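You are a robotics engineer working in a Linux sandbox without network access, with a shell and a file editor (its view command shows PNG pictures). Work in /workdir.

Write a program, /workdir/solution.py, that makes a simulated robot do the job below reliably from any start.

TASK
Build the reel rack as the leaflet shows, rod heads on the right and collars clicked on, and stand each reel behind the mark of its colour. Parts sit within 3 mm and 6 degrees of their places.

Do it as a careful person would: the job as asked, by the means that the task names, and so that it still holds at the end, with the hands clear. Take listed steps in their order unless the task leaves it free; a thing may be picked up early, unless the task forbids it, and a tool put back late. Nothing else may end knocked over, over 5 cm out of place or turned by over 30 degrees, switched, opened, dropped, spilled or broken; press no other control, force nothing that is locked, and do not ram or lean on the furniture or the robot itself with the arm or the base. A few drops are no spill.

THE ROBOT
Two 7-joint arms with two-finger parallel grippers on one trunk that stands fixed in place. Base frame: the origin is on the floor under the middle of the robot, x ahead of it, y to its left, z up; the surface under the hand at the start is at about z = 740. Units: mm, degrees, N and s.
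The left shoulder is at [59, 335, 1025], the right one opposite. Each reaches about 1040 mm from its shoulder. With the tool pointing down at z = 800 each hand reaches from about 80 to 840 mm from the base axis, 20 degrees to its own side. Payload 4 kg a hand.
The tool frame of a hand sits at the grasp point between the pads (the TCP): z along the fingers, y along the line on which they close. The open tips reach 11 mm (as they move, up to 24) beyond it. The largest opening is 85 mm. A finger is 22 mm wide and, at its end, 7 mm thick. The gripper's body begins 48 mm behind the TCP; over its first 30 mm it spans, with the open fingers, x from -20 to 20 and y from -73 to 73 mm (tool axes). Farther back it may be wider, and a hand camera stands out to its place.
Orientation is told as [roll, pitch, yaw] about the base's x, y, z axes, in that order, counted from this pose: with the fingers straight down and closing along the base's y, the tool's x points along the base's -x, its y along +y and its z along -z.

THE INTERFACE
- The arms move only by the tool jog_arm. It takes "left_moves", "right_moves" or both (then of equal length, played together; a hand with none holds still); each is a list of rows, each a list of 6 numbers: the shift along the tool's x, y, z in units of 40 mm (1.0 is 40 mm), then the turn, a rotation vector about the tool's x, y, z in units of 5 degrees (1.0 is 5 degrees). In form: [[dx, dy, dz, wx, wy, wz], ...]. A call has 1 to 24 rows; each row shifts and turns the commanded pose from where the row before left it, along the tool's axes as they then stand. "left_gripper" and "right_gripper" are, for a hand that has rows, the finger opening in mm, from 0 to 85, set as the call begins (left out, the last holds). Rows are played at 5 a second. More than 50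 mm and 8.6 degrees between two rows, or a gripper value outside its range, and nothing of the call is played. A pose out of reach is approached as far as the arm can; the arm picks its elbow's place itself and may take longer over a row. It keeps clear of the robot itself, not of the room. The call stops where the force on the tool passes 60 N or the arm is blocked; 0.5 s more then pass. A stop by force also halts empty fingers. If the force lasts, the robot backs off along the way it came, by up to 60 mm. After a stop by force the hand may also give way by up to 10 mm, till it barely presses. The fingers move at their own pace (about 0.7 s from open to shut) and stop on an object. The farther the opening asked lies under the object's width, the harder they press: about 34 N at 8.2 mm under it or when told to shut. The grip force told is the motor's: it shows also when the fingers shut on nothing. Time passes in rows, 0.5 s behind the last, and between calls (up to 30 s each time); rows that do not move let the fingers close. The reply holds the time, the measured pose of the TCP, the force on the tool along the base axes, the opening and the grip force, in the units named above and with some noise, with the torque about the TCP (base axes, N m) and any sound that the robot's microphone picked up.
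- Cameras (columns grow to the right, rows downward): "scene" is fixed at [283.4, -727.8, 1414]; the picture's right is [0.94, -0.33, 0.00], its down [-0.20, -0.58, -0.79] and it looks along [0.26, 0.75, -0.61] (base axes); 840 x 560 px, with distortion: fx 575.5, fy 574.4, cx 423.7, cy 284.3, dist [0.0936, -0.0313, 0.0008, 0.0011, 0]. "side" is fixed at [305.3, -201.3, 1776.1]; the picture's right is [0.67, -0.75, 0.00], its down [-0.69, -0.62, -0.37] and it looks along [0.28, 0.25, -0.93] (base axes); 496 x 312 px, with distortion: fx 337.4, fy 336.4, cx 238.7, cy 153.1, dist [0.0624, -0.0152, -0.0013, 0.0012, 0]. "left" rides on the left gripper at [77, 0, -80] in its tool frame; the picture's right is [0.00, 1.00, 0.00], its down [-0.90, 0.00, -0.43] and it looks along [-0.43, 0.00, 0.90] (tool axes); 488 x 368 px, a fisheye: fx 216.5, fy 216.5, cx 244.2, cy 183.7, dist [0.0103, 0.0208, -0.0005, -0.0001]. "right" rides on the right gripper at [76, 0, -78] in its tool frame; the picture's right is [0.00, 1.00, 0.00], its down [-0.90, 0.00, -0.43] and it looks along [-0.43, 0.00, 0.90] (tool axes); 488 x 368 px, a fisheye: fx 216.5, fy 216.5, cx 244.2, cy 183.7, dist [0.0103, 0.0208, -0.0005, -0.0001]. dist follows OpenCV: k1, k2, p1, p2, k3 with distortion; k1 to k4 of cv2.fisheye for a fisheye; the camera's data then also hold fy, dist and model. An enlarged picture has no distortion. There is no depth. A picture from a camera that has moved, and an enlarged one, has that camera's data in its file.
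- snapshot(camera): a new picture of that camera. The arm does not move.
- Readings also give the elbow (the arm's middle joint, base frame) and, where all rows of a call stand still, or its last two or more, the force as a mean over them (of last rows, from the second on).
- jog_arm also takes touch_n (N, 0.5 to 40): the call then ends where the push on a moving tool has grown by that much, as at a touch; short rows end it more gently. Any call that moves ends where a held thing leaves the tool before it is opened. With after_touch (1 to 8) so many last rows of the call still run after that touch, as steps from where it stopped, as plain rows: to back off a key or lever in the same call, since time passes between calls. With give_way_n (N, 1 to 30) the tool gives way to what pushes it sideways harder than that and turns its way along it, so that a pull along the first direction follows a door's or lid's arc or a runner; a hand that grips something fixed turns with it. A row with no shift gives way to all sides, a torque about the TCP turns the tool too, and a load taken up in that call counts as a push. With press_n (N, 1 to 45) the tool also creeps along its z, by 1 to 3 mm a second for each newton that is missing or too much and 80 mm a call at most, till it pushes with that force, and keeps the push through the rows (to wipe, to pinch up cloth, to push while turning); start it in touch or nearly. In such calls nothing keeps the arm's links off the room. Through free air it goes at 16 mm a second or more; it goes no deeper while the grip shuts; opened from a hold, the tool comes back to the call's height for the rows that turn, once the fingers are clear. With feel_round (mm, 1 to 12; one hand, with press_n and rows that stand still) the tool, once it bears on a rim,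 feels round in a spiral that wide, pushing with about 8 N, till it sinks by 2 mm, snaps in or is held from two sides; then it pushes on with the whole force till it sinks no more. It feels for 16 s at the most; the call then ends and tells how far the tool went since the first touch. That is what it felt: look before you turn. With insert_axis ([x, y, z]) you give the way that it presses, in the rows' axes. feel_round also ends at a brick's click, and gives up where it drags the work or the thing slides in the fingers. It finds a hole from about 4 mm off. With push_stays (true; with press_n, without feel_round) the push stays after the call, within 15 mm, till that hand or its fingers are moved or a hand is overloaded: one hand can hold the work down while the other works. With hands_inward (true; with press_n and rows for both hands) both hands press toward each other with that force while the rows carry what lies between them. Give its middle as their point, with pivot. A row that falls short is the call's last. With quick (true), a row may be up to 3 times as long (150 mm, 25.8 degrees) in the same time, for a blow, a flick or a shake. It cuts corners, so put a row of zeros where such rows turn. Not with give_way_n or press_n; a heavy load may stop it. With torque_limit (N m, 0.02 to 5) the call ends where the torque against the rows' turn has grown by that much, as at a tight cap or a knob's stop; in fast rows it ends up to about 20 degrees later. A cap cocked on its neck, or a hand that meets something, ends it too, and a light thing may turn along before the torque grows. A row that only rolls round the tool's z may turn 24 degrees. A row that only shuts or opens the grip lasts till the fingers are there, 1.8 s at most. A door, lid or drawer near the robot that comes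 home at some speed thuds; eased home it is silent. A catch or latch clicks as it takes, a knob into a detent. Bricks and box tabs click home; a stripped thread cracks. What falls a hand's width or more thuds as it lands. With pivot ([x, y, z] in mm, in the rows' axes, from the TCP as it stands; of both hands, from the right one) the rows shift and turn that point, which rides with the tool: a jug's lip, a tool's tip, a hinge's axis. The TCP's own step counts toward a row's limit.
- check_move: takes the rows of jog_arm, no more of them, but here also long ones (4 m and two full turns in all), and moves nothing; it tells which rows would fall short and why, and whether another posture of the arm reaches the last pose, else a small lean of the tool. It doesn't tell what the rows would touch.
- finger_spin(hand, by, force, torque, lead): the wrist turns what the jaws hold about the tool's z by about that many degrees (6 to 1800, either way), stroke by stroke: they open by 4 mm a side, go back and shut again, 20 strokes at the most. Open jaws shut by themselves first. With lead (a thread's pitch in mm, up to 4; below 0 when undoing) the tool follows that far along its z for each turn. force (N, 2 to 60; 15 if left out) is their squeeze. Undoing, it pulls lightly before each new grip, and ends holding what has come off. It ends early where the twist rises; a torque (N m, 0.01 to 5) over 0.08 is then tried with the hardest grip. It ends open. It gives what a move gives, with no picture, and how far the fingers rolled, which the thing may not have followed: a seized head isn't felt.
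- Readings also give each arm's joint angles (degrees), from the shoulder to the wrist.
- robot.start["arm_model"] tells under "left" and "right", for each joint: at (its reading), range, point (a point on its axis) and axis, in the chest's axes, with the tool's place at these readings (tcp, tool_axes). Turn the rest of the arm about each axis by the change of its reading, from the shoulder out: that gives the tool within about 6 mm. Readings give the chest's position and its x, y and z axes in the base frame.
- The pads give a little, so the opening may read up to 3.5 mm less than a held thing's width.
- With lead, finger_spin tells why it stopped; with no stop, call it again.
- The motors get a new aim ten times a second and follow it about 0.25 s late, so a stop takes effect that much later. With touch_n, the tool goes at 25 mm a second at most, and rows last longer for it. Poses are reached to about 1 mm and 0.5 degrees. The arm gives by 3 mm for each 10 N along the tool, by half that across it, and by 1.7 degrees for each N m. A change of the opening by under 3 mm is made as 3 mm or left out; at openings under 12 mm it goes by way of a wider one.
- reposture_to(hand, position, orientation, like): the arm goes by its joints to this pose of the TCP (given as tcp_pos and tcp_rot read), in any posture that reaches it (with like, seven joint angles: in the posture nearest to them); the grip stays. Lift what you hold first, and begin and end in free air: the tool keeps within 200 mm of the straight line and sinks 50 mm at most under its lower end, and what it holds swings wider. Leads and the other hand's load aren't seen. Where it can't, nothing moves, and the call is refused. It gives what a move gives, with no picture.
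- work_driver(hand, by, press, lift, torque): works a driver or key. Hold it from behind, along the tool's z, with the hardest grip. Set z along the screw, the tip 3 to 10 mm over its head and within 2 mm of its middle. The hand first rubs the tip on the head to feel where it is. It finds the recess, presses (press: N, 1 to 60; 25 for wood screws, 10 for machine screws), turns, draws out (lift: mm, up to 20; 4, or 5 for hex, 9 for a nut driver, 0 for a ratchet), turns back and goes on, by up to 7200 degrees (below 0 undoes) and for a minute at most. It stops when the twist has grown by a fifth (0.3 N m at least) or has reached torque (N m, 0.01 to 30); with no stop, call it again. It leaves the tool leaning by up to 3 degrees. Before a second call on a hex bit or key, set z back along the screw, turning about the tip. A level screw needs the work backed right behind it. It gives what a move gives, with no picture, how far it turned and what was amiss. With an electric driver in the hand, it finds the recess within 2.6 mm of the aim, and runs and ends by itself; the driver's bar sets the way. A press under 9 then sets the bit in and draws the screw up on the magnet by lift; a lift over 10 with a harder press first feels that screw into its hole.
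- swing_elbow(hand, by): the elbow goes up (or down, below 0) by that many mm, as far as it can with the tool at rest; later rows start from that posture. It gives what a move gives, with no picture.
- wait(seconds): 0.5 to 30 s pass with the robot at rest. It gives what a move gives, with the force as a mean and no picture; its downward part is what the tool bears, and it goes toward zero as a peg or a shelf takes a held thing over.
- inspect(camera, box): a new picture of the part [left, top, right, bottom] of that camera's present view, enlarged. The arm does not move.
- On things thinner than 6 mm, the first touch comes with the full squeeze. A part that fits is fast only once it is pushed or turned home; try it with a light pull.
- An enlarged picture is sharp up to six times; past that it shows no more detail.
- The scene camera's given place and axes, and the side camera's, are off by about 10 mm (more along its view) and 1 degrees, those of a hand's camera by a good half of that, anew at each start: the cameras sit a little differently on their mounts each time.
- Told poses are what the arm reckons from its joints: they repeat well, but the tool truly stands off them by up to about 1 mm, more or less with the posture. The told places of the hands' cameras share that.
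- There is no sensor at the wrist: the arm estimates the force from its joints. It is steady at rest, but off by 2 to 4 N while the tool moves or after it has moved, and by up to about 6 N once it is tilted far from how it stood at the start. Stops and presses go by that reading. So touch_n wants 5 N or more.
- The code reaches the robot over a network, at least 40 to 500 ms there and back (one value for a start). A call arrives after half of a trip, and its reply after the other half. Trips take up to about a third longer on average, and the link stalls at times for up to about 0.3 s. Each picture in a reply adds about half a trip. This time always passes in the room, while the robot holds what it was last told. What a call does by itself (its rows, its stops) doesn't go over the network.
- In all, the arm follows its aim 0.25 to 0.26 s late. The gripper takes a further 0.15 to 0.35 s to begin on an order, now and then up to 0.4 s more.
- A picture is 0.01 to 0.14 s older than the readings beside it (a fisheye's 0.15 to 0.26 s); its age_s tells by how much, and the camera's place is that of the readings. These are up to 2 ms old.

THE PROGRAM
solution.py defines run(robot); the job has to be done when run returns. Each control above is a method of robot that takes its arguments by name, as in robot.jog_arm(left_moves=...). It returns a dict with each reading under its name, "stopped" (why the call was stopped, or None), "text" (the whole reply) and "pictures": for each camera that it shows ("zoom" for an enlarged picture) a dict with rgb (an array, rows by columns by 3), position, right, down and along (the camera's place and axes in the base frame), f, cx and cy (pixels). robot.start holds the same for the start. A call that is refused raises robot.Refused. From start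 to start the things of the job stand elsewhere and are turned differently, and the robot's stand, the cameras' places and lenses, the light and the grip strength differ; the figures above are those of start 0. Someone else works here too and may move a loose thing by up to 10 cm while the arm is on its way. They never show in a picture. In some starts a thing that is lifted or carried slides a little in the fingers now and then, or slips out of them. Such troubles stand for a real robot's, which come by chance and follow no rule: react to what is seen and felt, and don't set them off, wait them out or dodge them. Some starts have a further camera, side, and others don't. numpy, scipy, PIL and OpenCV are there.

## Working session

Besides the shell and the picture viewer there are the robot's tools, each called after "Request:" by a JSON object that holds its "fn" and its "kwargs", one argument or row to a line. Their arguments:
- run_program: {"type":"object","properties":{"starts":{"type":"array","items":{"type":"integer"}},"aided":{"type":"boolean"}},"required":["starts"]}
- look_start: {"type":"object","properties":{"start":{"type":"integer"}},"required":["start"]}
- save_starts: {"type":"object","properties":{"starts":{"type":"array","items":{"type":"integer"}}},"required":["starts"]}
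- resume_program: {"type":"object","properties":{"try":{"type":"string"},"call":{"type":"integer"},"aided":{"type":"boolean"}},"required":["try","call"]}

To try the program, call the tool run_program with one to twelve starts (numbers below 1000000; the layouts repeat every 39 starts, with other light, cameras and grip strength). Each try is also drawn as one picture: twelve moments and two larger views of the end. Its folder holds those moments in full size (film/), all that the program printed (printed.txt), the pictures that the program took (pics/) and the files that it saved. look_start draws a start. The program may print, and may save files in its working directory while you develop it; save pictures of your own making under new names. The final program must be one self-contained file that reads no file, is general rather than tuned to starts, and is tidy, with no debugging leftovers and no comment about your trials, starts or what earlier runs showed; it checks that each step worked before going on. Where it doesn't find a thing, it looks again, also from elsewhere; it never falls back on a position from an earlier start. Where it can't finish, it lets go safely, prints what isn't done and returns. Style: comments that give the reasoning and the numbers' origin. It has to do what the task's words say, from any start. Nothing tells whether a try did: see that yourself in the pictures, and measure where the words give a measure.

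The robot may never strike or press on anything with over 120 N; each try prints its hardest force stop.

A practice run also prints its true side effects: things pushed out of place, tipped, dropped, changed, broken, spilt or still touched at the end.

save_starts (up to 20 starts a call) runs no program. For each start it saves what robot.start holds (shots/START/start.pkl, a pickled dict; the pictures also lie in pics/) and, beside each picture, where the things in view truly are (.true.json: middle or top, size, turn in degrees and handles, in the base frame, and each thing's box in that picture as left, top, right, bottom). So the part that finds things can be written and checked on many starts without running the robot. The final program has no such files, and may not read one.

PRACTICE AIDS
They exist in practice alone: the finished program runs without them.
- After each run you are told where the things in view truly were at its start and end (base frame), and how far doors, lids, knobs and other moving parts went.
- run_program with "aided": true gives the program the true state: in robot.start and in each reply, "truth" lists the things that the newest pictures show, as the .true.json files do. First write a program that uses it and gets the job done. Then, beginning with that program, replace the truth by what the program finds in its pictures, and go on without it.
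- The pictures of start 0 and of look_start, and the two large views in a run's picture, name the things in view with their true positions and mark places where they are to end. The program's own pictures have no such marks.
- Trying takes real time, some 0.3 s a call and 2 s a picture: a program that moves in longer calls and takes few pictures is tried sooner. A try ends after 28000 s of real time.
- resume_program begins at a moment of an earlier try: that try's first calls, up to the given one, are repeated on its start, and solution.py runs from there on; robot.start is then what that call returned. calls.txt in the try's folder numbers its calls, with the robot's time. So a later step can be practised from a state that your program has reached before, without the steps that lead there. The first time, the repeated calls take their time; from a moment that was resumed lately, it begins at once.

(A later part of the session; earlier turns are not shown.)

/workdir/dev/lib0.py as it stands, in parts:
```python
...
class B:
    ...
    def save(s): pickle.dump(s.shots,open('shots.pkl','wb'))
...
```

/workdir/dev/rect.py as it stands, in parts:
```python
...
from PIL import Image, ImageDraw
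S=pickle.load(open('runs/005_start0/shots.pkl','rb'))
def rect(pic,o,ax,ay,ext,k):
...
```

View /workdir/tmp/a.png

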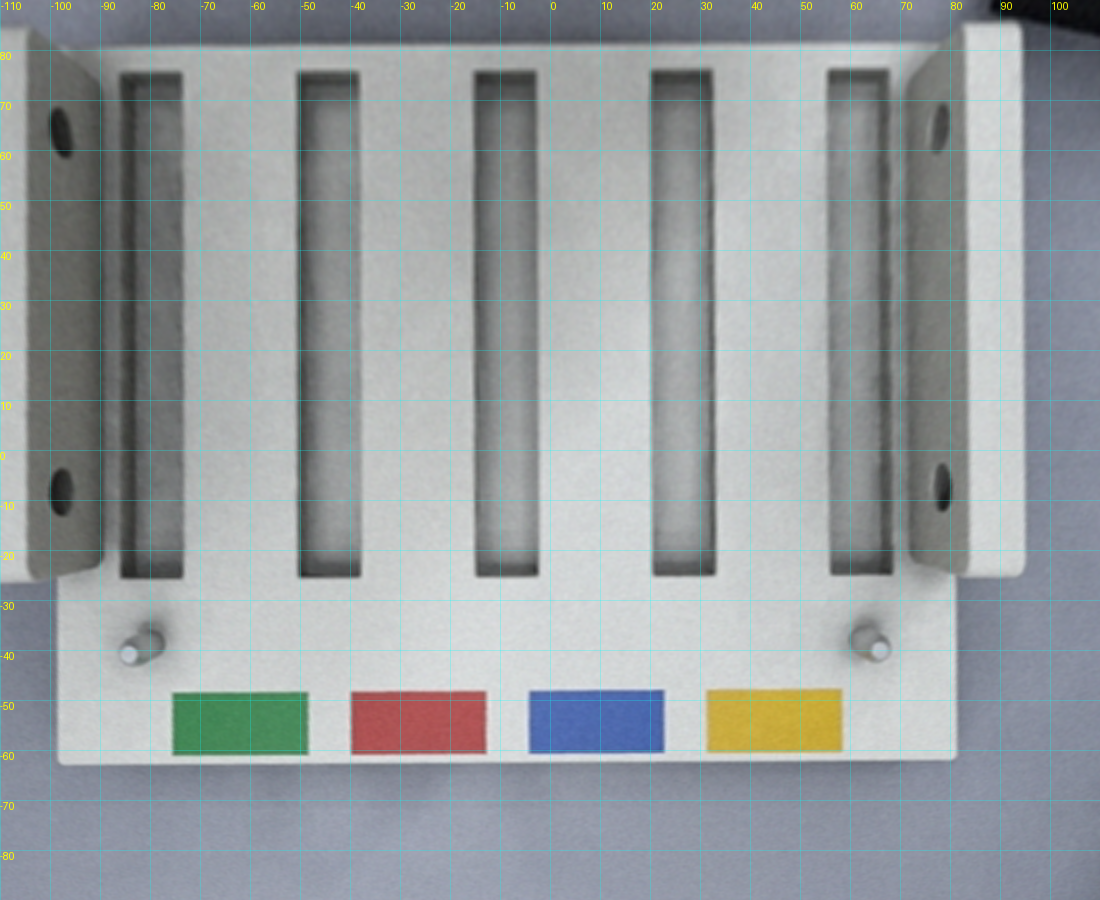

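View /workdir/tmp/b.png

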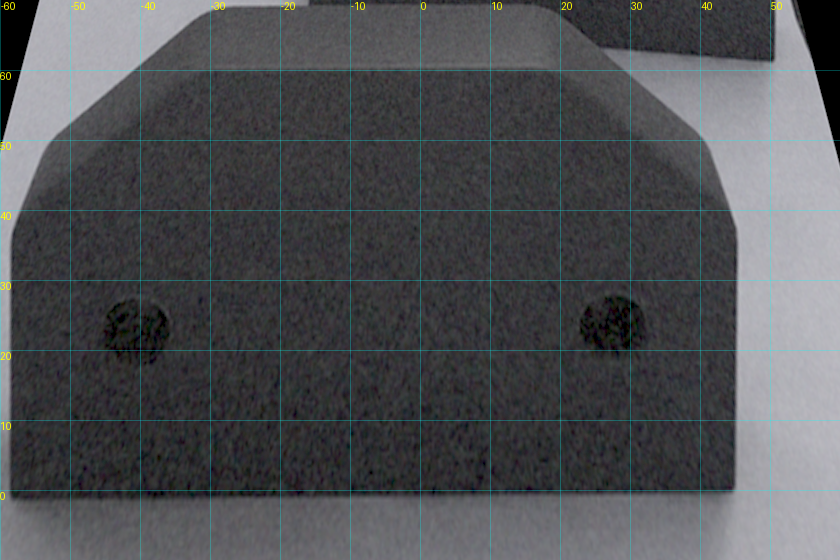

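```bash
cd /workdir; mkdir -p src; cat > src/10_geometry.py <<'EOF'
import itertools

import cv2
import numpy as np
from scipy import ndimage
from scipy.spatial import ConvexHull
from scipy.spatial.transform import Rotation

# ----------------------------------------------------------------------------
# Poses: 4 x 4 matrices, in mm and degrees
# ----------------------------------------------------------------------------

X, Y, Z = np.eye(3)
POINT_DOWN = np.diag([-1.0, 1.0, -1.0])  # the tool's axes at roll = pitch = yaw = 0


def unit(v):
    v = np.asarray(v, float)
    return v / np.maximum(np.linalg.norm(v, axis=-1, keepdims=True), 1e-9)


def wrap(angle, period=360.0):
    return (angle + period / 2) % period - period / 2


def turn(axis, angle):
    return Rotation.from_rotvec(unit(axis) * angle, degrees=True).as_matrix()


def pose(at=(0, 0, 0), axes=np.eye(3)):
    T = np.eye(4)
    T[:3, :3], T[:3, 3] = axes, at
    return T


def inv(T):
    return pose(-T[:3, :3].T @ T[:3, 3], T[:3, :3].T)


def apply(T, points):
    return np.asarray(points, float) @ T[:3, :3].T + T[:3, 3]


def shifted(T, by):
    """T moved along the base's axes."""
    return pose(T[:3, 3] + by, T[:3, :3])


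def twist(T):
    """Shift and rotation vector of T."""
    return np.r_[T[:3, 3], Rotation.from_matrix(T[:3, :3]).as_rotvec(degrees=True)]


def from_twist(t):
    return pose(t[:3], Rotation.from_rotvec(t[3:], degrees=True).as_matrix())


def apart(A, B):
    """Distance and angle between two poses."""
    t = twist(inv(A) @ B)
    return np.linalg.norm(t[:3]), np.linalg.norm(t[3:])


def heading(v):
    return np.degrees(np.arctan2(v[1], v[0]))


def level(at, yaw):
    return pose(at, turn(Z, yaw))


def tool_down(at, yaw):
    return pose(at, turn(Z, yaw) @ POINT_DOWN)


def grid(*axes):
    return np.stack(np.meshgrid(*axes, indexing="ij"), -1)
EOF
cat > src/20_shape.py <<'EOF'


# ----------------------------------------------------------------------------
# Shapes: sampled edges to match with pictures, and convex solids that hide them
# ----------------------------------------------------------------------------

class Shape:
    """Each edge sample has a place, a direction, the way out of the region that it bounds,
    the normals of the two faces that meet there, and the 'tone' which is higher inside."""

    def __init__(self, spacing=3.0):
        self.spacing = spacing
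        self.samples = np.zeros((0, 16))
        self.tones = np.zeros(0, "U8")
        self.solids = []

    def edge(self, a, b, out, n1, n2, tone, outline_only=False):
        a, b = np.asarray(a, float), np.asarray(b, float)
        n = max(1, int(round(np.linalg.norm(b - a) / self.spacing)))
        at = a + np.outer((np.arange(n) + 0.5) / n, b - a)
        rest = np.r_[unit(b - a), unit(out), unit(n1), unit(n2), outline_only]
        self.samples = np.vstack([self.samples, np.c_[at, np.tile(rest, (n, 1))]])
        self.tones = np.r_[self.tones, [tone] * n]

    def patch(self, corners, normal, tone):
        """The rim of a convex patch in a face: a mark, a hole, a slot or the face itself."""
        corners = np.asarray(corners, float)
        for a, b in zip(corners, np.roll(corners, -1, 0)):
            out = np.cross(b - a, normal)
            self.edge(a, b, out * np.sign(out @ (a - corners.mean(0))), normal, normal, tone)

    def solid(self, corners, tone=None):
        """The convex hull of the corners; with a tone, its outline is matched as well."""
        corners = np.asarray(corners, float).reshape(-1, 3)
        hull = ConvexHull(corners)
        self.solids.append((np.unique(hull.equations.round(5), axis=0), corners))
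        for i, (triangle, others) in enumerate(zip(hull.simplices, hull.neighbors)):
            for k, j in enumerate(others):
                n1, n2 = hull.equations[i, :3], hull.equations[j, :3]
                if tone and i < j and n1 @ n2 < 0.9999:
                    a, b = corners[np.delete(triangle, k)]
                    self.edge(a, b, n1 + n2, n1, n2, tone, outline_only=True)

    def corners(self):
        return np.vstack([corners for _, corners in self.solids])

    def hides(self, points, eye, margin):
        """Which points lie behind a solid, grown by the margin, as seen from the eye."""
        hidden = np.zeros(len(points), bool)
        for planes, _ in self.solids:
            start = points @ planes[:, :3].T + planes[:, 3] - margin
            rate = (eye - points) @ planes[:, :3].T
            cross = -start / np.where(np.abs(rate) < 1e-9, 1e-9, rate)
            enter = np.where(rate < 0, cross, 0).max(1)
            leave = np.where(rate >= 0, cross, 1).min(1)
            hidden |= np.maximum(enter, 0) < np.minimum(leave, 1)
        return hidden


def box(xs, ys, zs):
    return grid(xs, ys, zs).reshape(-1, 3)


def rectangle(x, y, z, half_x, half_y):
    return [(x + i * half_x, y + j * half_y, z) for i, j in ((-1, -1), (1, -1), (1, 1), (-1, 1))]


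def ring(x, radius, y=0.0, z=0.0, n=24):
    """A regular polygon round an axis that runs along x."""
    a = np.arange(n) * 2 * np.pi / n
    return np.c_[np.full(n, float(x)), y + radius * np.cos(a), z + radius * np.sin(a)]
EOF
cat > src/40_fit.py <<'EOF'


# ----------------------------------------------------------------------------
# Pictures, and fitting shapes to their edges
# ----------------------------------------------------------------------------

class Link:
    """A pose that a fit may change. Sigma (mm and degrees, along its own axes) tells how far
    its first value is trusted; without sigma it is fixed."""

    def __init__(self, T, sigma=None):
        self.T, self.first = T.copy(), T.copy()
        self.sigma = None if sigma is None else np.asarray(sigma, float)


class Body:
    """A shape whose pose is the product of a chain of links."""

    def __init__(self, shape, *chain):
        self.shape, self.chain = shape, chain

    @property
    def T(self):
        T = np.eye(4)
        for link in self.chain:
            T = T @ link.T
        return T

    def motions(self, points):
        """For each free link, how the points move per mm and degree of it."""
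        T = np.eye(4)
        for link in self.chain:
            T = T @ link.T
            if link.sigma is not None:
                axes = np.broadcast_to(T[:3, :3].T, (len(points), 3, 3))
                swing = np.cross(axes, (points - T[:3, 3])[:, None]) * np.pi / 180
                yield link, np.concatenate([axes, swing], 1)


class View(Body):
    """An enlarged picture (a pinhole camera: x right, y down, z ahead) and what hides parts of it."""

    def __init__(self, picture, chain, screens):
        super().__init__(None, *chain)
        self.rgb = cv2.GaussianBlur(picture["rgb"].astype(np.float32), (0, 0), 0.8)
        self.f, self.centre = picture["f"], np.array([picture["cx"], picture["cy"]])
        self.size = np.array(self.rgb.shape[1::-1])
        self.screens = list(screens)
        self.tone_cache = {}

    def project(self, points):
        p = apply(inv(self.T), points)
        return self.centre + self.f * p[..., :2] / np.maximum(p[..., 2:], 1e-3)

    def rays(self, pixels):
        p = (np.asarray(pixels, float) - self.centre) / self.f
        return np.concatenate([p, np.ones_like(p[..., :1])], -1) @ self.T[:3, :3].T

    def on_plane(self, pixels, z):
        rays, eye = self.rays(pixels), self.T[:3, 3]
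        return eye + rays * (z - eye[2]) / np.minimum(rays[..., 2:], -1e-3)

    def covers(self, pixels, margin=0.0):
        return ((pixels >= margin) & (pixels <= self.size - 1 - margin)).all(-1)

    def hidden(self, points, but=None, margin=0.7):
        hidden = np.zeros(len(points), bool)
        for body in self.screens:
            if body is not but:
                back = inv(body.T)
                hidden |= body.shape.hides(apply(back, points), apply(back, self.T[:3, 3]), margin)
        return hidden

    def tone(self, name):
        if name not in self.tone_cache:
            self.tone_cache[name] = tone_of(self.rgb, name).astype(np.float32)
        return self.tone_cache[name]


def sample(image, pixels):
    """Bilinear values at pixels[..., (column, row)]. Pixel centres lie at half numbers."""
    flat = np.asarray(pixels, float).reshape(-1, 2) - PIXEL_CENTRE
    values = ndimage.map_coordinates(image, flat.T[::-1], order=1, mode="nearest")
    return values.reshape(np.shape(pixels)[:-1])


def visible_edges(view, body):
    """Places, picture positions, outward picture normals and tones of the edge samples in view."""
    shape, T = body.shape, body.T
    s, eye = shape.samples, apply(inv(T), view.T[:3, 3])
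    to_eye = unit(eye - s[:, :3])
    front1, front2 = (s[:, 9:12] * to_eye).sum(1), (s[:, 12:15] * to_eye).sum(1)
    seen = np.where(s[:, 15] > 0, (front1 > 0) != (front2 > 0), front1 > 0.15)
    seen[seen] = ~shape.hides(s[seen, :3], eye, -0.15)
    seen[seen] = ~view.hidden(apply(T, s[seen, :3]), but=body)
    s, tones = s[seen], shape.tones[seen]
    points = apply(T, s[:, :3])
    pixels = view.project(points)
    along = view.project(apply(T, s[:, :3] + 0.1 * s[:, 3:6])) - pixels
    out = view.project(apply(T, s[:, :3] + 0.1 * s[:, 6:9])) - pixels
    normals = unit(along[:, ::-1] * [1, -1])
    normals *= np.sign((normals * out).sum(1))[:, None]
    keep = view.covers(pixels, 4)
    return points[keep], pixels[keep], normals[keep], tones[keep]


def match_edges(view, body, reach):
    """Looks for each visible edge within reach (mm) across it. Gives the samples' places, the
    rates (pixels per mm) at which they cross their edge, the misses (pixels), how clear each
    edge is (0 to 1), and the pixels per mm there."""
    points, pixels, normals, tones = visible_edges(view, body)
    p = apply(inv(view.T), points)
    scale = view.f / p[:, 2]
    rates = np.c_[normals, -(normals * p[:, :2]).sum(1) / p[:, 2]] * scale[:, None] @ view.T[:3, :3].T
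    span = np.maximum(reach * scale, 2.5)[:, None]
    steps = np.arange(-np.ceil(span.max(initial=3)) - 2, np.ceil(span.max(initial=3)) + 2.1, 0.5)
    spots = pixels[:, None] + steps[:, None] * normals[:, None]
    profile = np.zeros((len(points), len(steps)))
    for name in set(tones):
        mine = tones == name
        for side in (-1.5, 0, 1.5):  # three parallel profiles average the grain away
            profile[mine] += sample(view.tone(name), spots[mine] + side * normals[mine, None, ::-1] * [1, -1]) / 3
    fall = -ndimage.gaussian_filter1d(profile, 1.5, axis=1, order=1, mode="nearest") * 2
    fall = np.where(tones[:, None] == "any", np.abs(fall), fall)
    peaks = (fall >= np.roll(fall, 1, 1)) & (fall > np.roll(fall, -1, 1)) & (np.abs(steps) <= span)
    merit = np.where(peaks, fall * (1 - 0.6 * (steps / span) ** 2), 0)
    rows, best = np.arange(len(points)), merit.argmax(1).clip(1, len(steps) - 2)
    before, top, after = (fall[rows, best + k] for k in (-1, 0, 1))
    misses = steps[best] + 0.25 * (before - after) / np.minimum(before - 2 * top + after, -1e-9)
    clear = np.where(merit.max(1, initial=0) > 0, np.clip(top / CLEAR_EDGE - 0.25, 0, 1), 0)
    return points, rates, np.where(clear > 0, misses, 0), clear, scale


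def fit(pairs, reaches=(6, 4, 2.5, 1.5, 1, 0.6)):
    """Moves all free links of the (view, body) pairs till the bodies' edges lie on the pictures'.
    Gives, for each pair, the share of its visible edge samples that were found in place."""
    links = list({id(link): link for pair in pairs for body in pair for link in body.chain
                  if link.sigma is not None}.values())
    index = {id(link): slice(6 * i, 6 * i + 6) for i, link in enumerate(links)}
    stiffness = np.concatenate([link.sigma for link in links]) ** -2.0
    for reach in reaches:
        rows = []
        for view, body in pairs:
            points, rates, misses, clear, scale = match_edges(view, body, reach)
            J = np.zeros((len(points), 6 * len(links)))
            for sign, mover in ((1, body), (-1, view)):
                for link, motion in mover.motions(points):
                    J[:, index[id(link)]] += sign * np.einsum("nij,nj->ni", motion, rates)
            rows.append((J, misses, clear, np.maximum(reach * scale, 2.5)))
        J, misses, clear, span = (np.concatenate(part) for part in zip(*rows))
        drift = np.concatenate([twist(inv(link.first) @ link.T) for link in links])
        step = np.zeros(len(drift))
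        for width in (1.0, 0.6, 0.4, 0.3):  # ever narrower Cauchy weights shed the false matches
            weights = clear / (1 + ((misses - J @ step) / (0.6 * width * span)) ** 2) ** 2 / EDGE_SIGMA ** 2
            step = np.linalg.solve(J.T * weights @ J + np.diag(stiffness), J.T @ (weights * misses) - stiffness * drift)
        for link in links:
            link.T = link.T @ from_twist(step[index[id(link)]])
    return [agreement(view, body) for view, body in pairs]


def agreement(view, body):
    """The share of the body's visible edge samples with a clear edge within 0.5 mm or 1.5 pixels."""
    _, _, misses, clear, scale = match_edges(view, body, 1.0)
    found = (clear > 0.2) & (np.abs(misses) < np.maximum(0.5 * scale, 1.5))
    return found.sum() / max(len(found), 12)
EOF
cat > dev/tk.py <<'EOF'
# dev toolkit: loads src pieces
import pickle, sys, glob, os
from PIL import Image, ImageDraw
for f in ('10_geometry','20_shape','40_fit'): exec(open(f'/workdir/src/{f}.py').read())
PIXEL_CENTRE=0.5; CLEAR_EDGE=0.02; EDGE_SIGMA=1.0
def tone_of(rgb,name):
    lum=rgb.mean(2); ref=np.percentile(lum[::4,::4],70)
    if name in('light','any'): return lum/ref
    if name=='dark': return -lum/ref
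    if name=='colour': return (rgb.max(2)-rgb.min(2))/ref
    if name=='orange': return (rgb[...,0]-rgb[...,2])/ref
def tool_of(r,h): return pose(r[h+'_tcp_pos'],Rotation.from_euler('xyz',r[h+'_tcp_rot'],degrees=True).as_matrix()@POINT_DOWN)
def cam_of(p):
    u,_,vt=np.linalg.svd(np.c_[p['right'],p['down'],p['along']]); return pose(p['position'],u@vt)
def overlay(view,bodies,k=2,gamma=0.7):
    im=Image.fromarray((255*(np.clip(view.rgb,0,255)/255)**gamma).astype('u1')).resize((view.size[0]*k,view.size[1]*k),Image.BICUBIC); D=ImageDraw.Draw(im)
    for b in bodies:
        _,px,n,_=visible_edges(view,b); _,_,m,c,sc=match_edges(view,b,1.0)
        for p,mm,cc,s in zip((px+0.5-PIXEL_CENTRE)*k,m,c,sc):
            D.ellipse([p[0]-1,p[1]-1,p[0]+1,p[1]+1],fill=(0,255,0) if cc>.2 and abs(mm)<max(1.5,.5*s) else (255,0,255))
    return im
def mont(ims,cols,w=None):
    w=w or ims[0].size[0]; h=int(w*ims[0].size[1]/ims[0].size[0]); M=Image.new('RGB',(cols*w,h*((len(ims)+cols-1)//cols)))
    for i,a in enumerate(ims): M.paste(a.resize((w,h),Image.LANCZOS),((i%cols)*w,(i//cols)*h))
    return M
def fit_params(make,par,free,pairs_of,iters=4,reach=1.0):
    """alternating Gauss-Newton on shape parameters, with the links marginalised"""
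    for it in range(iters):
        sh=make(par); pairs=pairs_of(sh); sc=fit(pairs,(reach,max(.6,reach*.6)))
        links=list({id(l):l for p in pairs for b in p for l in b.chain if l.sigma is not None}.values()); ix={id(l):6*i for i,l in enumerate(links)}
        n=6*len(links); Js=[];ms=[];ws=[]
        shs=[]
        for k in free:
            q=dict(par); q[k]+=1e-3; shs.append(make(q))
        for v,b in pairs:
            pts,rates,m,c,s=match_edges(v,b,reach)
            J=np.zeros((len(pts),n+len(free)))
            for sg,mv in((1,b),(-1,v)):
                for l,mo in mv.motions(pts): J[:,ix[id(l)]:ix[id(l)]+6]+=sg*np.einsum('nij,nj->ni',mo,rates)
            key=[k for k in sh if sh[k] is b.shape] if isinstance(sh,dict) else [None]
            if key and len(pts):
                from scipy.spatial import cKDTree
                loc=apply(inv(b.T),pts)
                for i,s2 in enumerate(shs):
                    s2=s2[key[0]] if key[0] is not None else s2
                    d,j=cKDTree(s2.samples[:,:3]).query(loc)
                    dd=np.where(d[:,None]<0.02,(s2.samples[j,:3]-loc)/1e-3,0)
                    J[:,n+i]=((dd@b.T[:3,:3].T)*rates).sum(1)
            Js.append(J);ms.append(m);ws.append(c/(1+(m/np.maximum(1,.3*reach*s))**2)**2)
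        J=np.vstack(Js);m=np.concatenate(ms);w=np.concatenate(ws)
        st=np.r_[np.concatenate([l.sigma for l in links])**-2.,[1/9.]*len(free)]
        dr=np.r_[np.concatenate([twist(inv(l.first)@l.T) for l in links]),[0]*len(free)]
        H=J.T*w@J+np.diag(st); x=np.linalg.solve(H,J.T@(w*m)-st*dr); sd=np.sqrt(np.diag(np.linalg.inv(H)))[n:]
        for l in links: l.T=l.T@from_twist(x[ix[id(l)]:ix[id(l)]+6])
        for i,k in enumerate(free): par[k]+=x[n+i]
    print('rms px %.2f'%np.sqrt((w*m*m).sum()/w.sum()),'agree',np.round(sc,2))
    print(' '.join('%s=%.2f(%.2f)'%(k,par[k],s) for k,s in zip(free,sd)))
    return pairs
np.set_printoptions(precision=2,suppress=True,linewidth=200)
EOF
cat > dev/fit_base.py <<'EOF'
exec(open('/workdir/dev/tk.py').read())
S=pickle.load(open('runs/005_start0/shots.pkl','rb'))
par=dict(hx=93,yb=58,yf=-91,top=12,pitch=36.5,sw=6.5,sl=52.5,my=-82.5,mh=6.5,mw=14,wi=83,wo=93,wl=52,wt=46,hy=34,hz=30,hr=4.5,px=73,py=-66.5,pz=22,pr=1.8,fl=6)
def make(p):
    g=type('P',(),p); s=Shape(3)
    s.solid(box([-g.hx,g.hx],[g.yf,g.yb],[0,g.top]))
    s.patch(rectangle(0,(g.yb+g.yf)/2,g.top,g.hx,(g.yb-g.yf)/2),Z,'light')
    for i in range(5): s.patch(rectangle((i-2)*g.pitch,0,g.top,g.sw,g.sl),Z,'dark')
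    for i in range(4): s.patch(rectangle((i-1.5)*g.pitch,g.my,g.top,g.mw,g.mh),Z,'colour')
    for k in(-1,1):
        s.solid(box([k*g.wi,k*g.wo],[-g.wl,g.wl],[g.top,g.wt]))
        for x in (g.wi,g.wo): s.edge((k*x,-46,g.wt),(k*x,46,g.wt),X*k*(x-88),Z,Z,'light')
        for y in(-1,1):
            s.patch(ring(k*g.wi,g.hr,y*g.hy,g.hz,12),-k*X,'dark'); s.patch(ring(k*g.wo,g.hr,y*g.hy,g.hz,12),k*X,'dark')
            s.edge((k*g.wi,y*g.wl,g.top+2),(k*g.wi,y*g.wl,g.wt-6),Y*y,-k*X,-k*X,'any')
        s.patch(ring(g.pz,g.pr,k*g.px,g.py,8)[:,[1,2,0]],Z,'any')
    return s
idx=[0,2,3,4,5,6,7,8,9]
m0=inv(tool_of(S[0]['read'],'right'))@cam_of(S[0]['pic'])
mount=Link(m0,[6,6,6,.7,.7,.7])
views=[View(S[i]['pic'],[Link(cam_of(S[i]['pic'])@inv(m0),[.5,.5,.5,.1,.1,.1]),mount],[]) for i in idx]
T0=level([461,-59,740],34)@pose([0,16.5,0])
base=Link(T0,[3,3,1,.02,.02,1])
# coarse: from the marks in each view
sh=make(par)
import scipy.optimize as so
obs=[]
for v in views:
    r=v.rgb; hsv=cv2.cvtColor(r.astype('u1'),cv2.COLOR_RGB2HSV)
    for k,(h0) in enumerate((68,0,112,23)):
        m=(np.abs(wrap(hsv[...,0].astype(float)-h0,180))<9)&(hsv[...,1]>100)&(hsv[...,2]>70)
        n,lab,st,ce=cv2.connectedComponentsWithStats(m.astype('u1'))
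        if n>1:
            j=1+st[1:,4].argmax()
            if st[j,4]>250 and st[j,0]>0 and st[j,0]+st[j,2]<488: obs.append((v,[(k-1.5)*36.5,-82.5,12],ce[j]+.5))
def res(x):
    mount.T=m0@from_twist(x[:6]); base.T=T0@from_twist(x[6:])
    return np.r_[np.concatenate([v.project(apply(base.T,p))-c for v,p,c in obs])/2,x[:6]/mount.sigma,x[6:]/base.sigma]
x=so.least_squares(res,np.zeros(12),loss='soft_l1').x; print(x,np.median(np.abs(res(x))))
def pairs_of(s):
    b=Body(s,base); return [(v,b) for v in views]
fit(pairs_of(sh),(3,2,1.5,1))
free=[k for k in par if k not in('hx','top','fl')]
fit_params(make,par,free,pairs_of,4,2.0)
pairs=fit_params(make,par,free,pairs_of,3,0.8)
print('mount',twist(inv(m0)@mount.T),'m0',m0[:3,3],'base',twist(inv(T0)@base.T))
for v in views: print(twist(inv(v.chain[0].first)@v.chain[0].T))
mont([overlay(v,[b]) for v,b in [pairs[i] for i in(1,3,5,7)]],2,800).save('tmp/a.png')
pickle.dump(inv(m0)@mount.T,open('tmp/mount_right0.pkl','wb'))
EOF
time python3 dev/fit_base.py
```

```text
[ -9.46  -4.01 -12.05   0.13   0.01  -0.25   0.62   0.47   2.99  -0.     0.     0.44] 0.1945262343593368
rms px 0.34 agree [0.92 0.9  0.83 0.79 0.88 0.74 0.91 0.91 0.85]
yb=57.94(0.05) yf=-91.01(0.06) pitch=36.65(0.02) sw=6.62(0.01) sl=52.64(0.04) my=-82.68(0.05) mh=6.35(0.03) mw=13.87(0.04) wi=83.15(0.05) wo=92.89(0.06) wl=51.96(0.11) wt=40.14(0.11) hy=33.99(0.05) hz=28.86(0.08) hr=4.36(0.04) px=73.41(0.09) py=-66.03(0.10) pz=22.25(0.16) pr=1.58(0.06)
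rms px 0.22 agree [0.97 0.98 0.97 0.95 0.94 0.95 0.98 0.98 0.93]
yb=57.98(0.05) yf=-91.05(0.06) pitch=36.67(0.02) sw=6.62(0.01) sl=52.67(0.04) my=-82.72(0.05) mh=6.35(0.03) mw=13.87(0.04) wi=83.13(0.05) wo=92.98(0.05) wl=52.17(0.12) wt=40.06(0.05) hy=33.99(0.06) hz=28.93(0.08) hr=4.36(0.04) px=73.44(0.09) py=-66.06(0.10) pz=22.21(0.15) pr=1.55(0.06)
mount [ -9.67  -6.19 -13.16  -0.29   0.04  -0.14] m0 [ 75.2    0.33 -78.3 ] base [ 0.64  0.13  2.37 -0.01  0.01  0.43]
[-0.38 -0.17  0.   -0.   -0.06  0.  ]
[-0.4  -0.79 -0.15  0.01  0.01  0.03]
[ 0.58  0.2   0.08 -0.02  0.1   0.01]
[ 0.59  0.19 -0.11 -0.03  0.04 -0.02]
[-0.13  0.25  0.11  0.03  0.04 -0.01]
[ 0.17  0.27 -0.1   0.    0.01 -0.02]
[-0.04  0.54 -0.   -0.02 -0.04  0.  ]
[-0.11 -0.42  0.29  0.05 -0.04 -0.  ]
[-0.2  -0.12 -0.19 -0.01 -0.08  0.  ]
real	0m5.459s
user	0m6.966s
sys	0m0.324s
```

View /workdir/tmp/a.png

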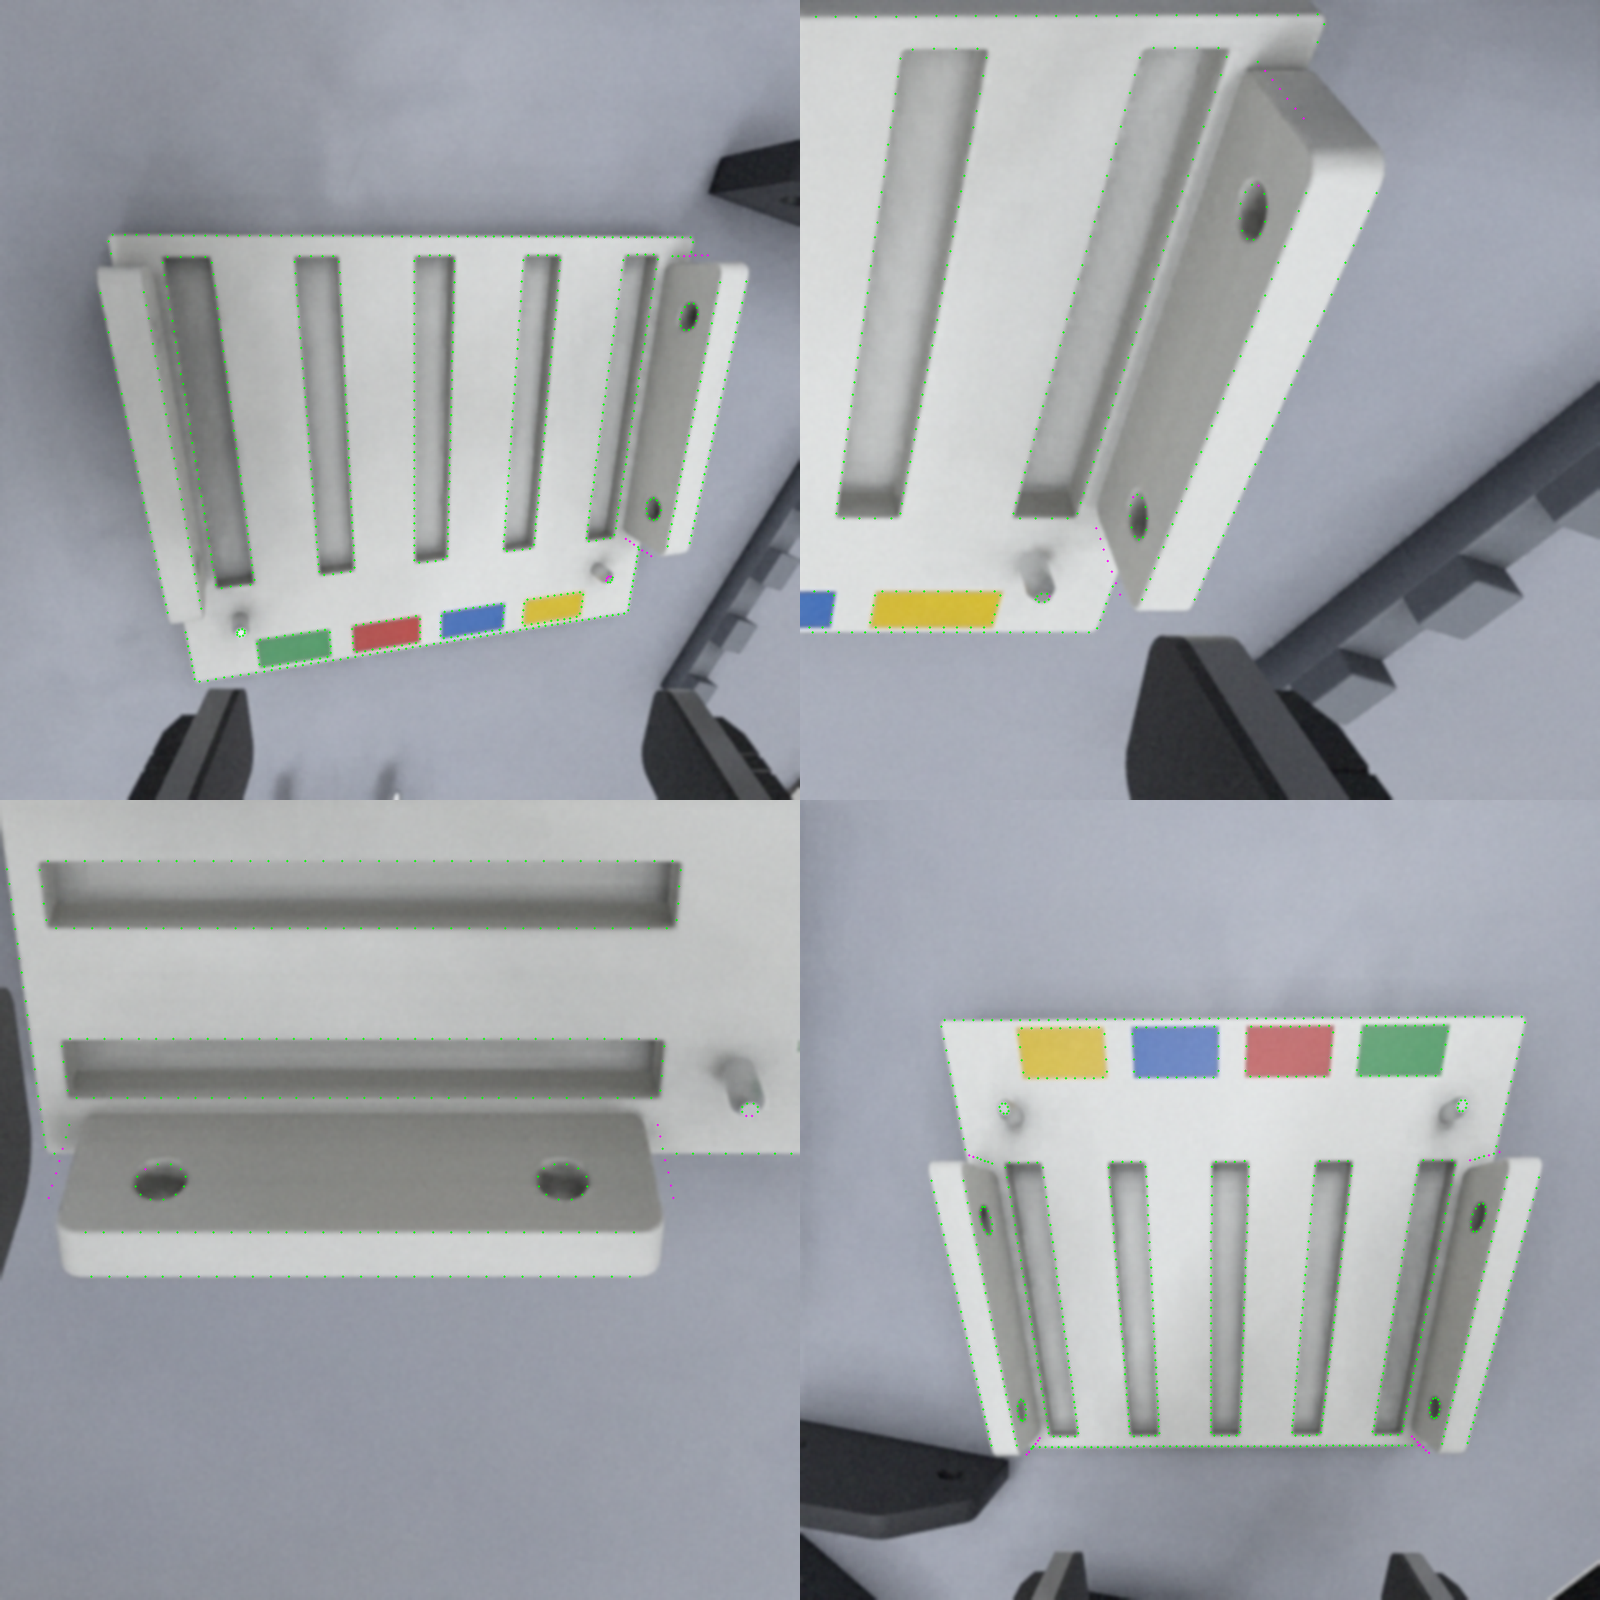

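```bash
cd /workdir; cat > dev/fit_base2.py <<'EOF'
src=open('/workdir/dev/fit_base.py').read().split("fit(pairs_of(sh),(3,2,1.5,1))")[0]
src=src.replace("[3,3,1,.02,.02,1]","[3,3,10,.02,.02,1]").replace("[6,6,6,.7,.7,.7]","[10,10,15,.7,.7,.7]")
src=src.replace("    return s\nidx","""    for i in range(5): s.patch(rectangle((i-2)*g.pitch,0,g.fl,g.sw,g.sl),Z,'light')
    s.solids=s.solids[1:]+[]
    for i in range(6):
        s.solid(box([max(-g.hx,(i-3)*g.pitch+g.sw),min(g.hx,(i-2)*g.pitch-g.sw)],[g.yf,g.yb],[g.bot,g.top]))
    s.solid(box([-g.hx,g.hx],[g.yf,-g.sl],[g.bot,g.top])); s.solid(box([-g.hx,g.hx],[g.sl,g.yb],[g.bot,g.top]))
    s.edge((-90,g.yb,g.bot),(90,g.yb,g.bot),-Z,Y,Y,'light');s.edge((-90,g.yf,g.bot),(90,g.yf,g.bot),-Z,-Y,-Y,'light')
    for k in(-1,1): s.edge((k*g.hx,-88,g.bot),(k*g.hx,55,g.bot),-Z,X*k,X*k,'light')
    return s\nidx""")
exec(src)
par.update(yb=58,yf=-91,pitch=36.67,sw=6.6,sl=52.6,my=-82.7,wt=40,hz=29,wl=48,bot=-2,fl=5)
sh=make(par)
fit(pairs_of(sh),(3,2,1.5,1))
import json
j=json.load(open('runs/002_start0/pics/006_zoom.json')); j['rgb']=np.array(Image.open('runs/002_start0/pics/006_zoom.png').convert('RGB'))
sv=View(j,[Link(cam_of(j),[15,15,25,1,1,1])],[])
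c=sv.chain[0]; T1=c.T.copy()
pts=[([-93,-91,12],[424,499]),([93,-91,12],[696,227]),([-93,58,12],[133,333]),([-55,-82.7,12],[467,429]),([55,-82.7,12],[631,267]),([88,34,29],[448,95])]
def r2(x):
    c.T=T1@from_twist(x); return np.r_[np.concatenate([sv.project(apply(base.T,p))-q for p,q in pts[:5]]),x/c.sigma]
x=so.least_squares(r2,np.zeros(6)).x; print(x,r2(x))
views.append(sv)
free=[k for k in par if k not in('hx','top')]
fit_params(make,par,free,pairs_of,4,2.5)
pairs=fit_params(make,par,free,pairs_of,3,0.8)
print('mount',twist(inv(m0)@mount.T),'m0',m0[:3,3],mount.T[:3,3],'base',twist(inv(T0)@base.T), 'scene',twist(inv(T1)@c.T))
overlay(sv,[pairs[-1][1]],2).crop((200,100,1500,1100)).save('tmp/a.png')
pickle.dump(inv(m0)@mount.T,open('tmp/mount_right0.pkl','wb'))
EOF
time python3 dev/fit_base2.py
```

```text
Traceback (most recent call last):
  File "/workdir/dev/fit_base2.py", line 11, in <module>
    exec(src)
    ~~~~^^^^^
  File "<string>", line 32, in <module>
  File "<string>", line 20, in make
AttributeError: type object 'P' has no attribute 'bot'

real	0m0.306s
user	0m0.469s
sys	0m0.040s
```

View /workdir/tmp/a.png

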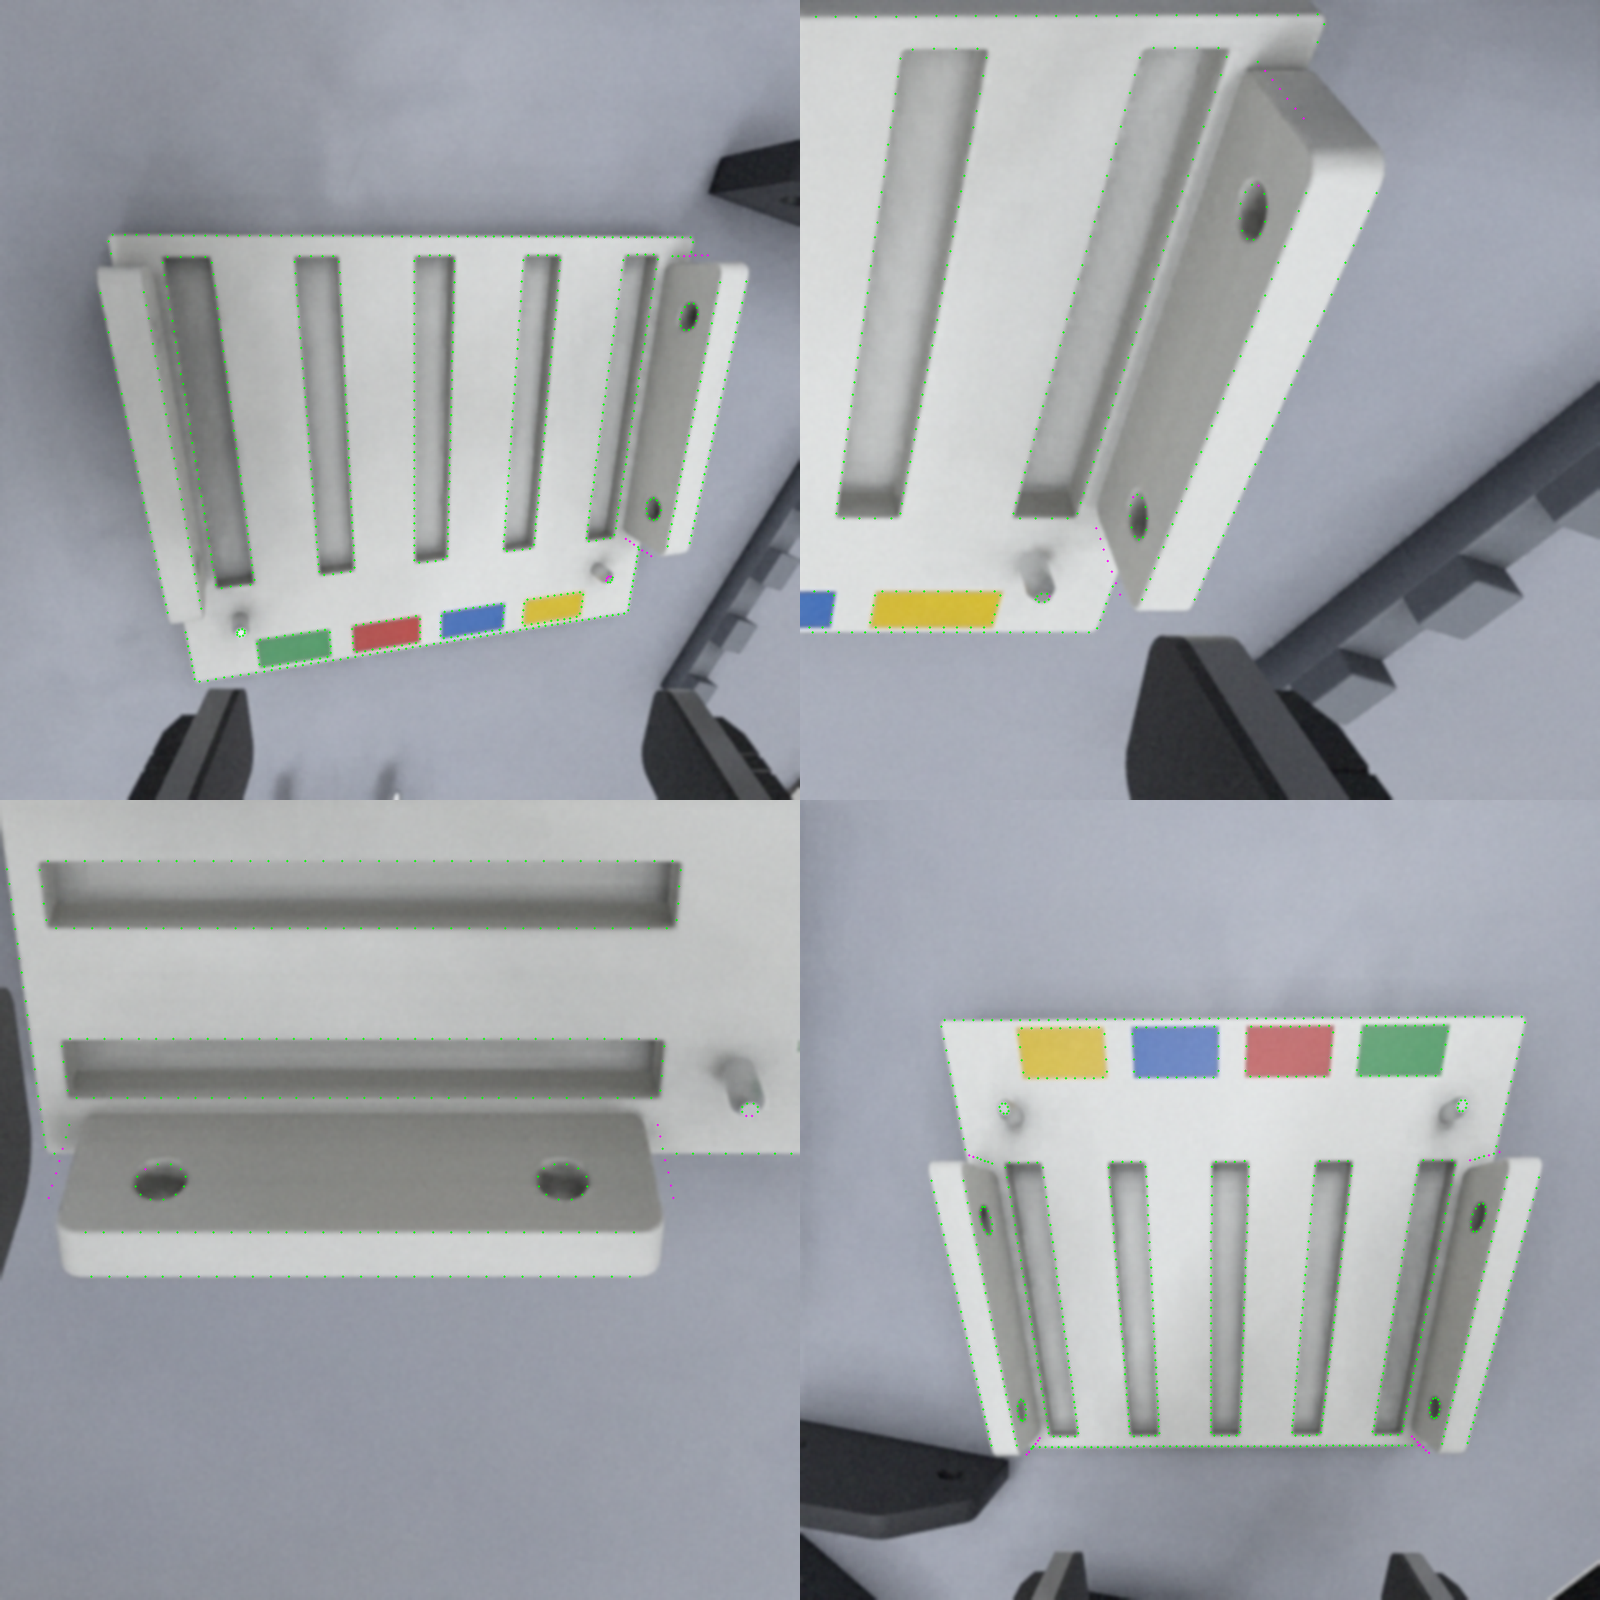

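```bash
cd /workdir; sed -i 's/^exec(src)/exec(src.replace("fl=6)","fl=5,bot=-2)"))/' dev/fit_base2.py; time python3 dev/fit_base2.py
```

```text
[ -9.76  -3.64 -14.71  -0.07   0.05  -0.17   0.41   0.46   5.77  -0.     0.     0.43] 0.1231356996042905
[-4.14  0.55 -9.95 -0.31 -0.43  0.56] [-0.46  0.33  0.81 -0.88 -0.09 -0.08  0.97 -0.77 -1.26  1.41 -0.28  0.04 -0.4  -0.31 -0.43  0.56]
rms px 0.32 agree [0.89 0.88 0.91 0.95 0.95 0.93 0.89 0.89 0.93 0.96]
yb=57.98(0.04) yf=-91.08(0.05) pitch=36.68(0.01) sw=6.61(0.01) sl=52.65(0.03) my=-82.66(0.05) mh=6.36(0.02) mw=13.87(0.04) wi=83.15(0.04) wo=92.99(0.04) wl=49.76(0.05) wt=40.03(0.04) hy=34.00(0.05) hz=28.91(0.06) hr=4.38(0.04) px=73.44(0.08) py=-66.03(0.08) pz=22.30(0.12) pr=1.60(0.05) fl=4.27(0.04) bot=-2.95(0.09)
rms px 0.25 agree [0.89 0.88 0.91 0.94 0.94 0.91 0.89 0.89 0.93 0.96]
yb=58.00(0.04) yf=-91.09(0.05) pitch=36.69(0.02) sw=6.62(0.01) sl=52.68(0.04) my=-82.68(0.05) mh=6.35(0.02) mw=13.87(0.04) wi=83.15(0.04) wo=93.00(0.04) wl=49.78(0.05) wt=40.06(0.04) hy=34.00(0.05) hz=28.92(0.07) hr=4.37(0.04) px=73.43(0.08) py=-66.06(0.08) pz=22.26(0.11) pr=1.57(0.05) fl=4.37(0.04) bot=-2.99(0.09)
mount [ -9.59  -4.38 -16.49  -0.29   0.01  -0.11] m0 [ 75.2    0.33 -78.3 ] [ 86.24  -9.25 -91.32] base [ 0.4   0.32  6.16 -0.01  0.01  0.39] scene [-3.5  -0.86 -3.58 -0.42 -0.49  0.37]
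real	0m7.099s
user	0m9.423s
sys	0m0.192s
```

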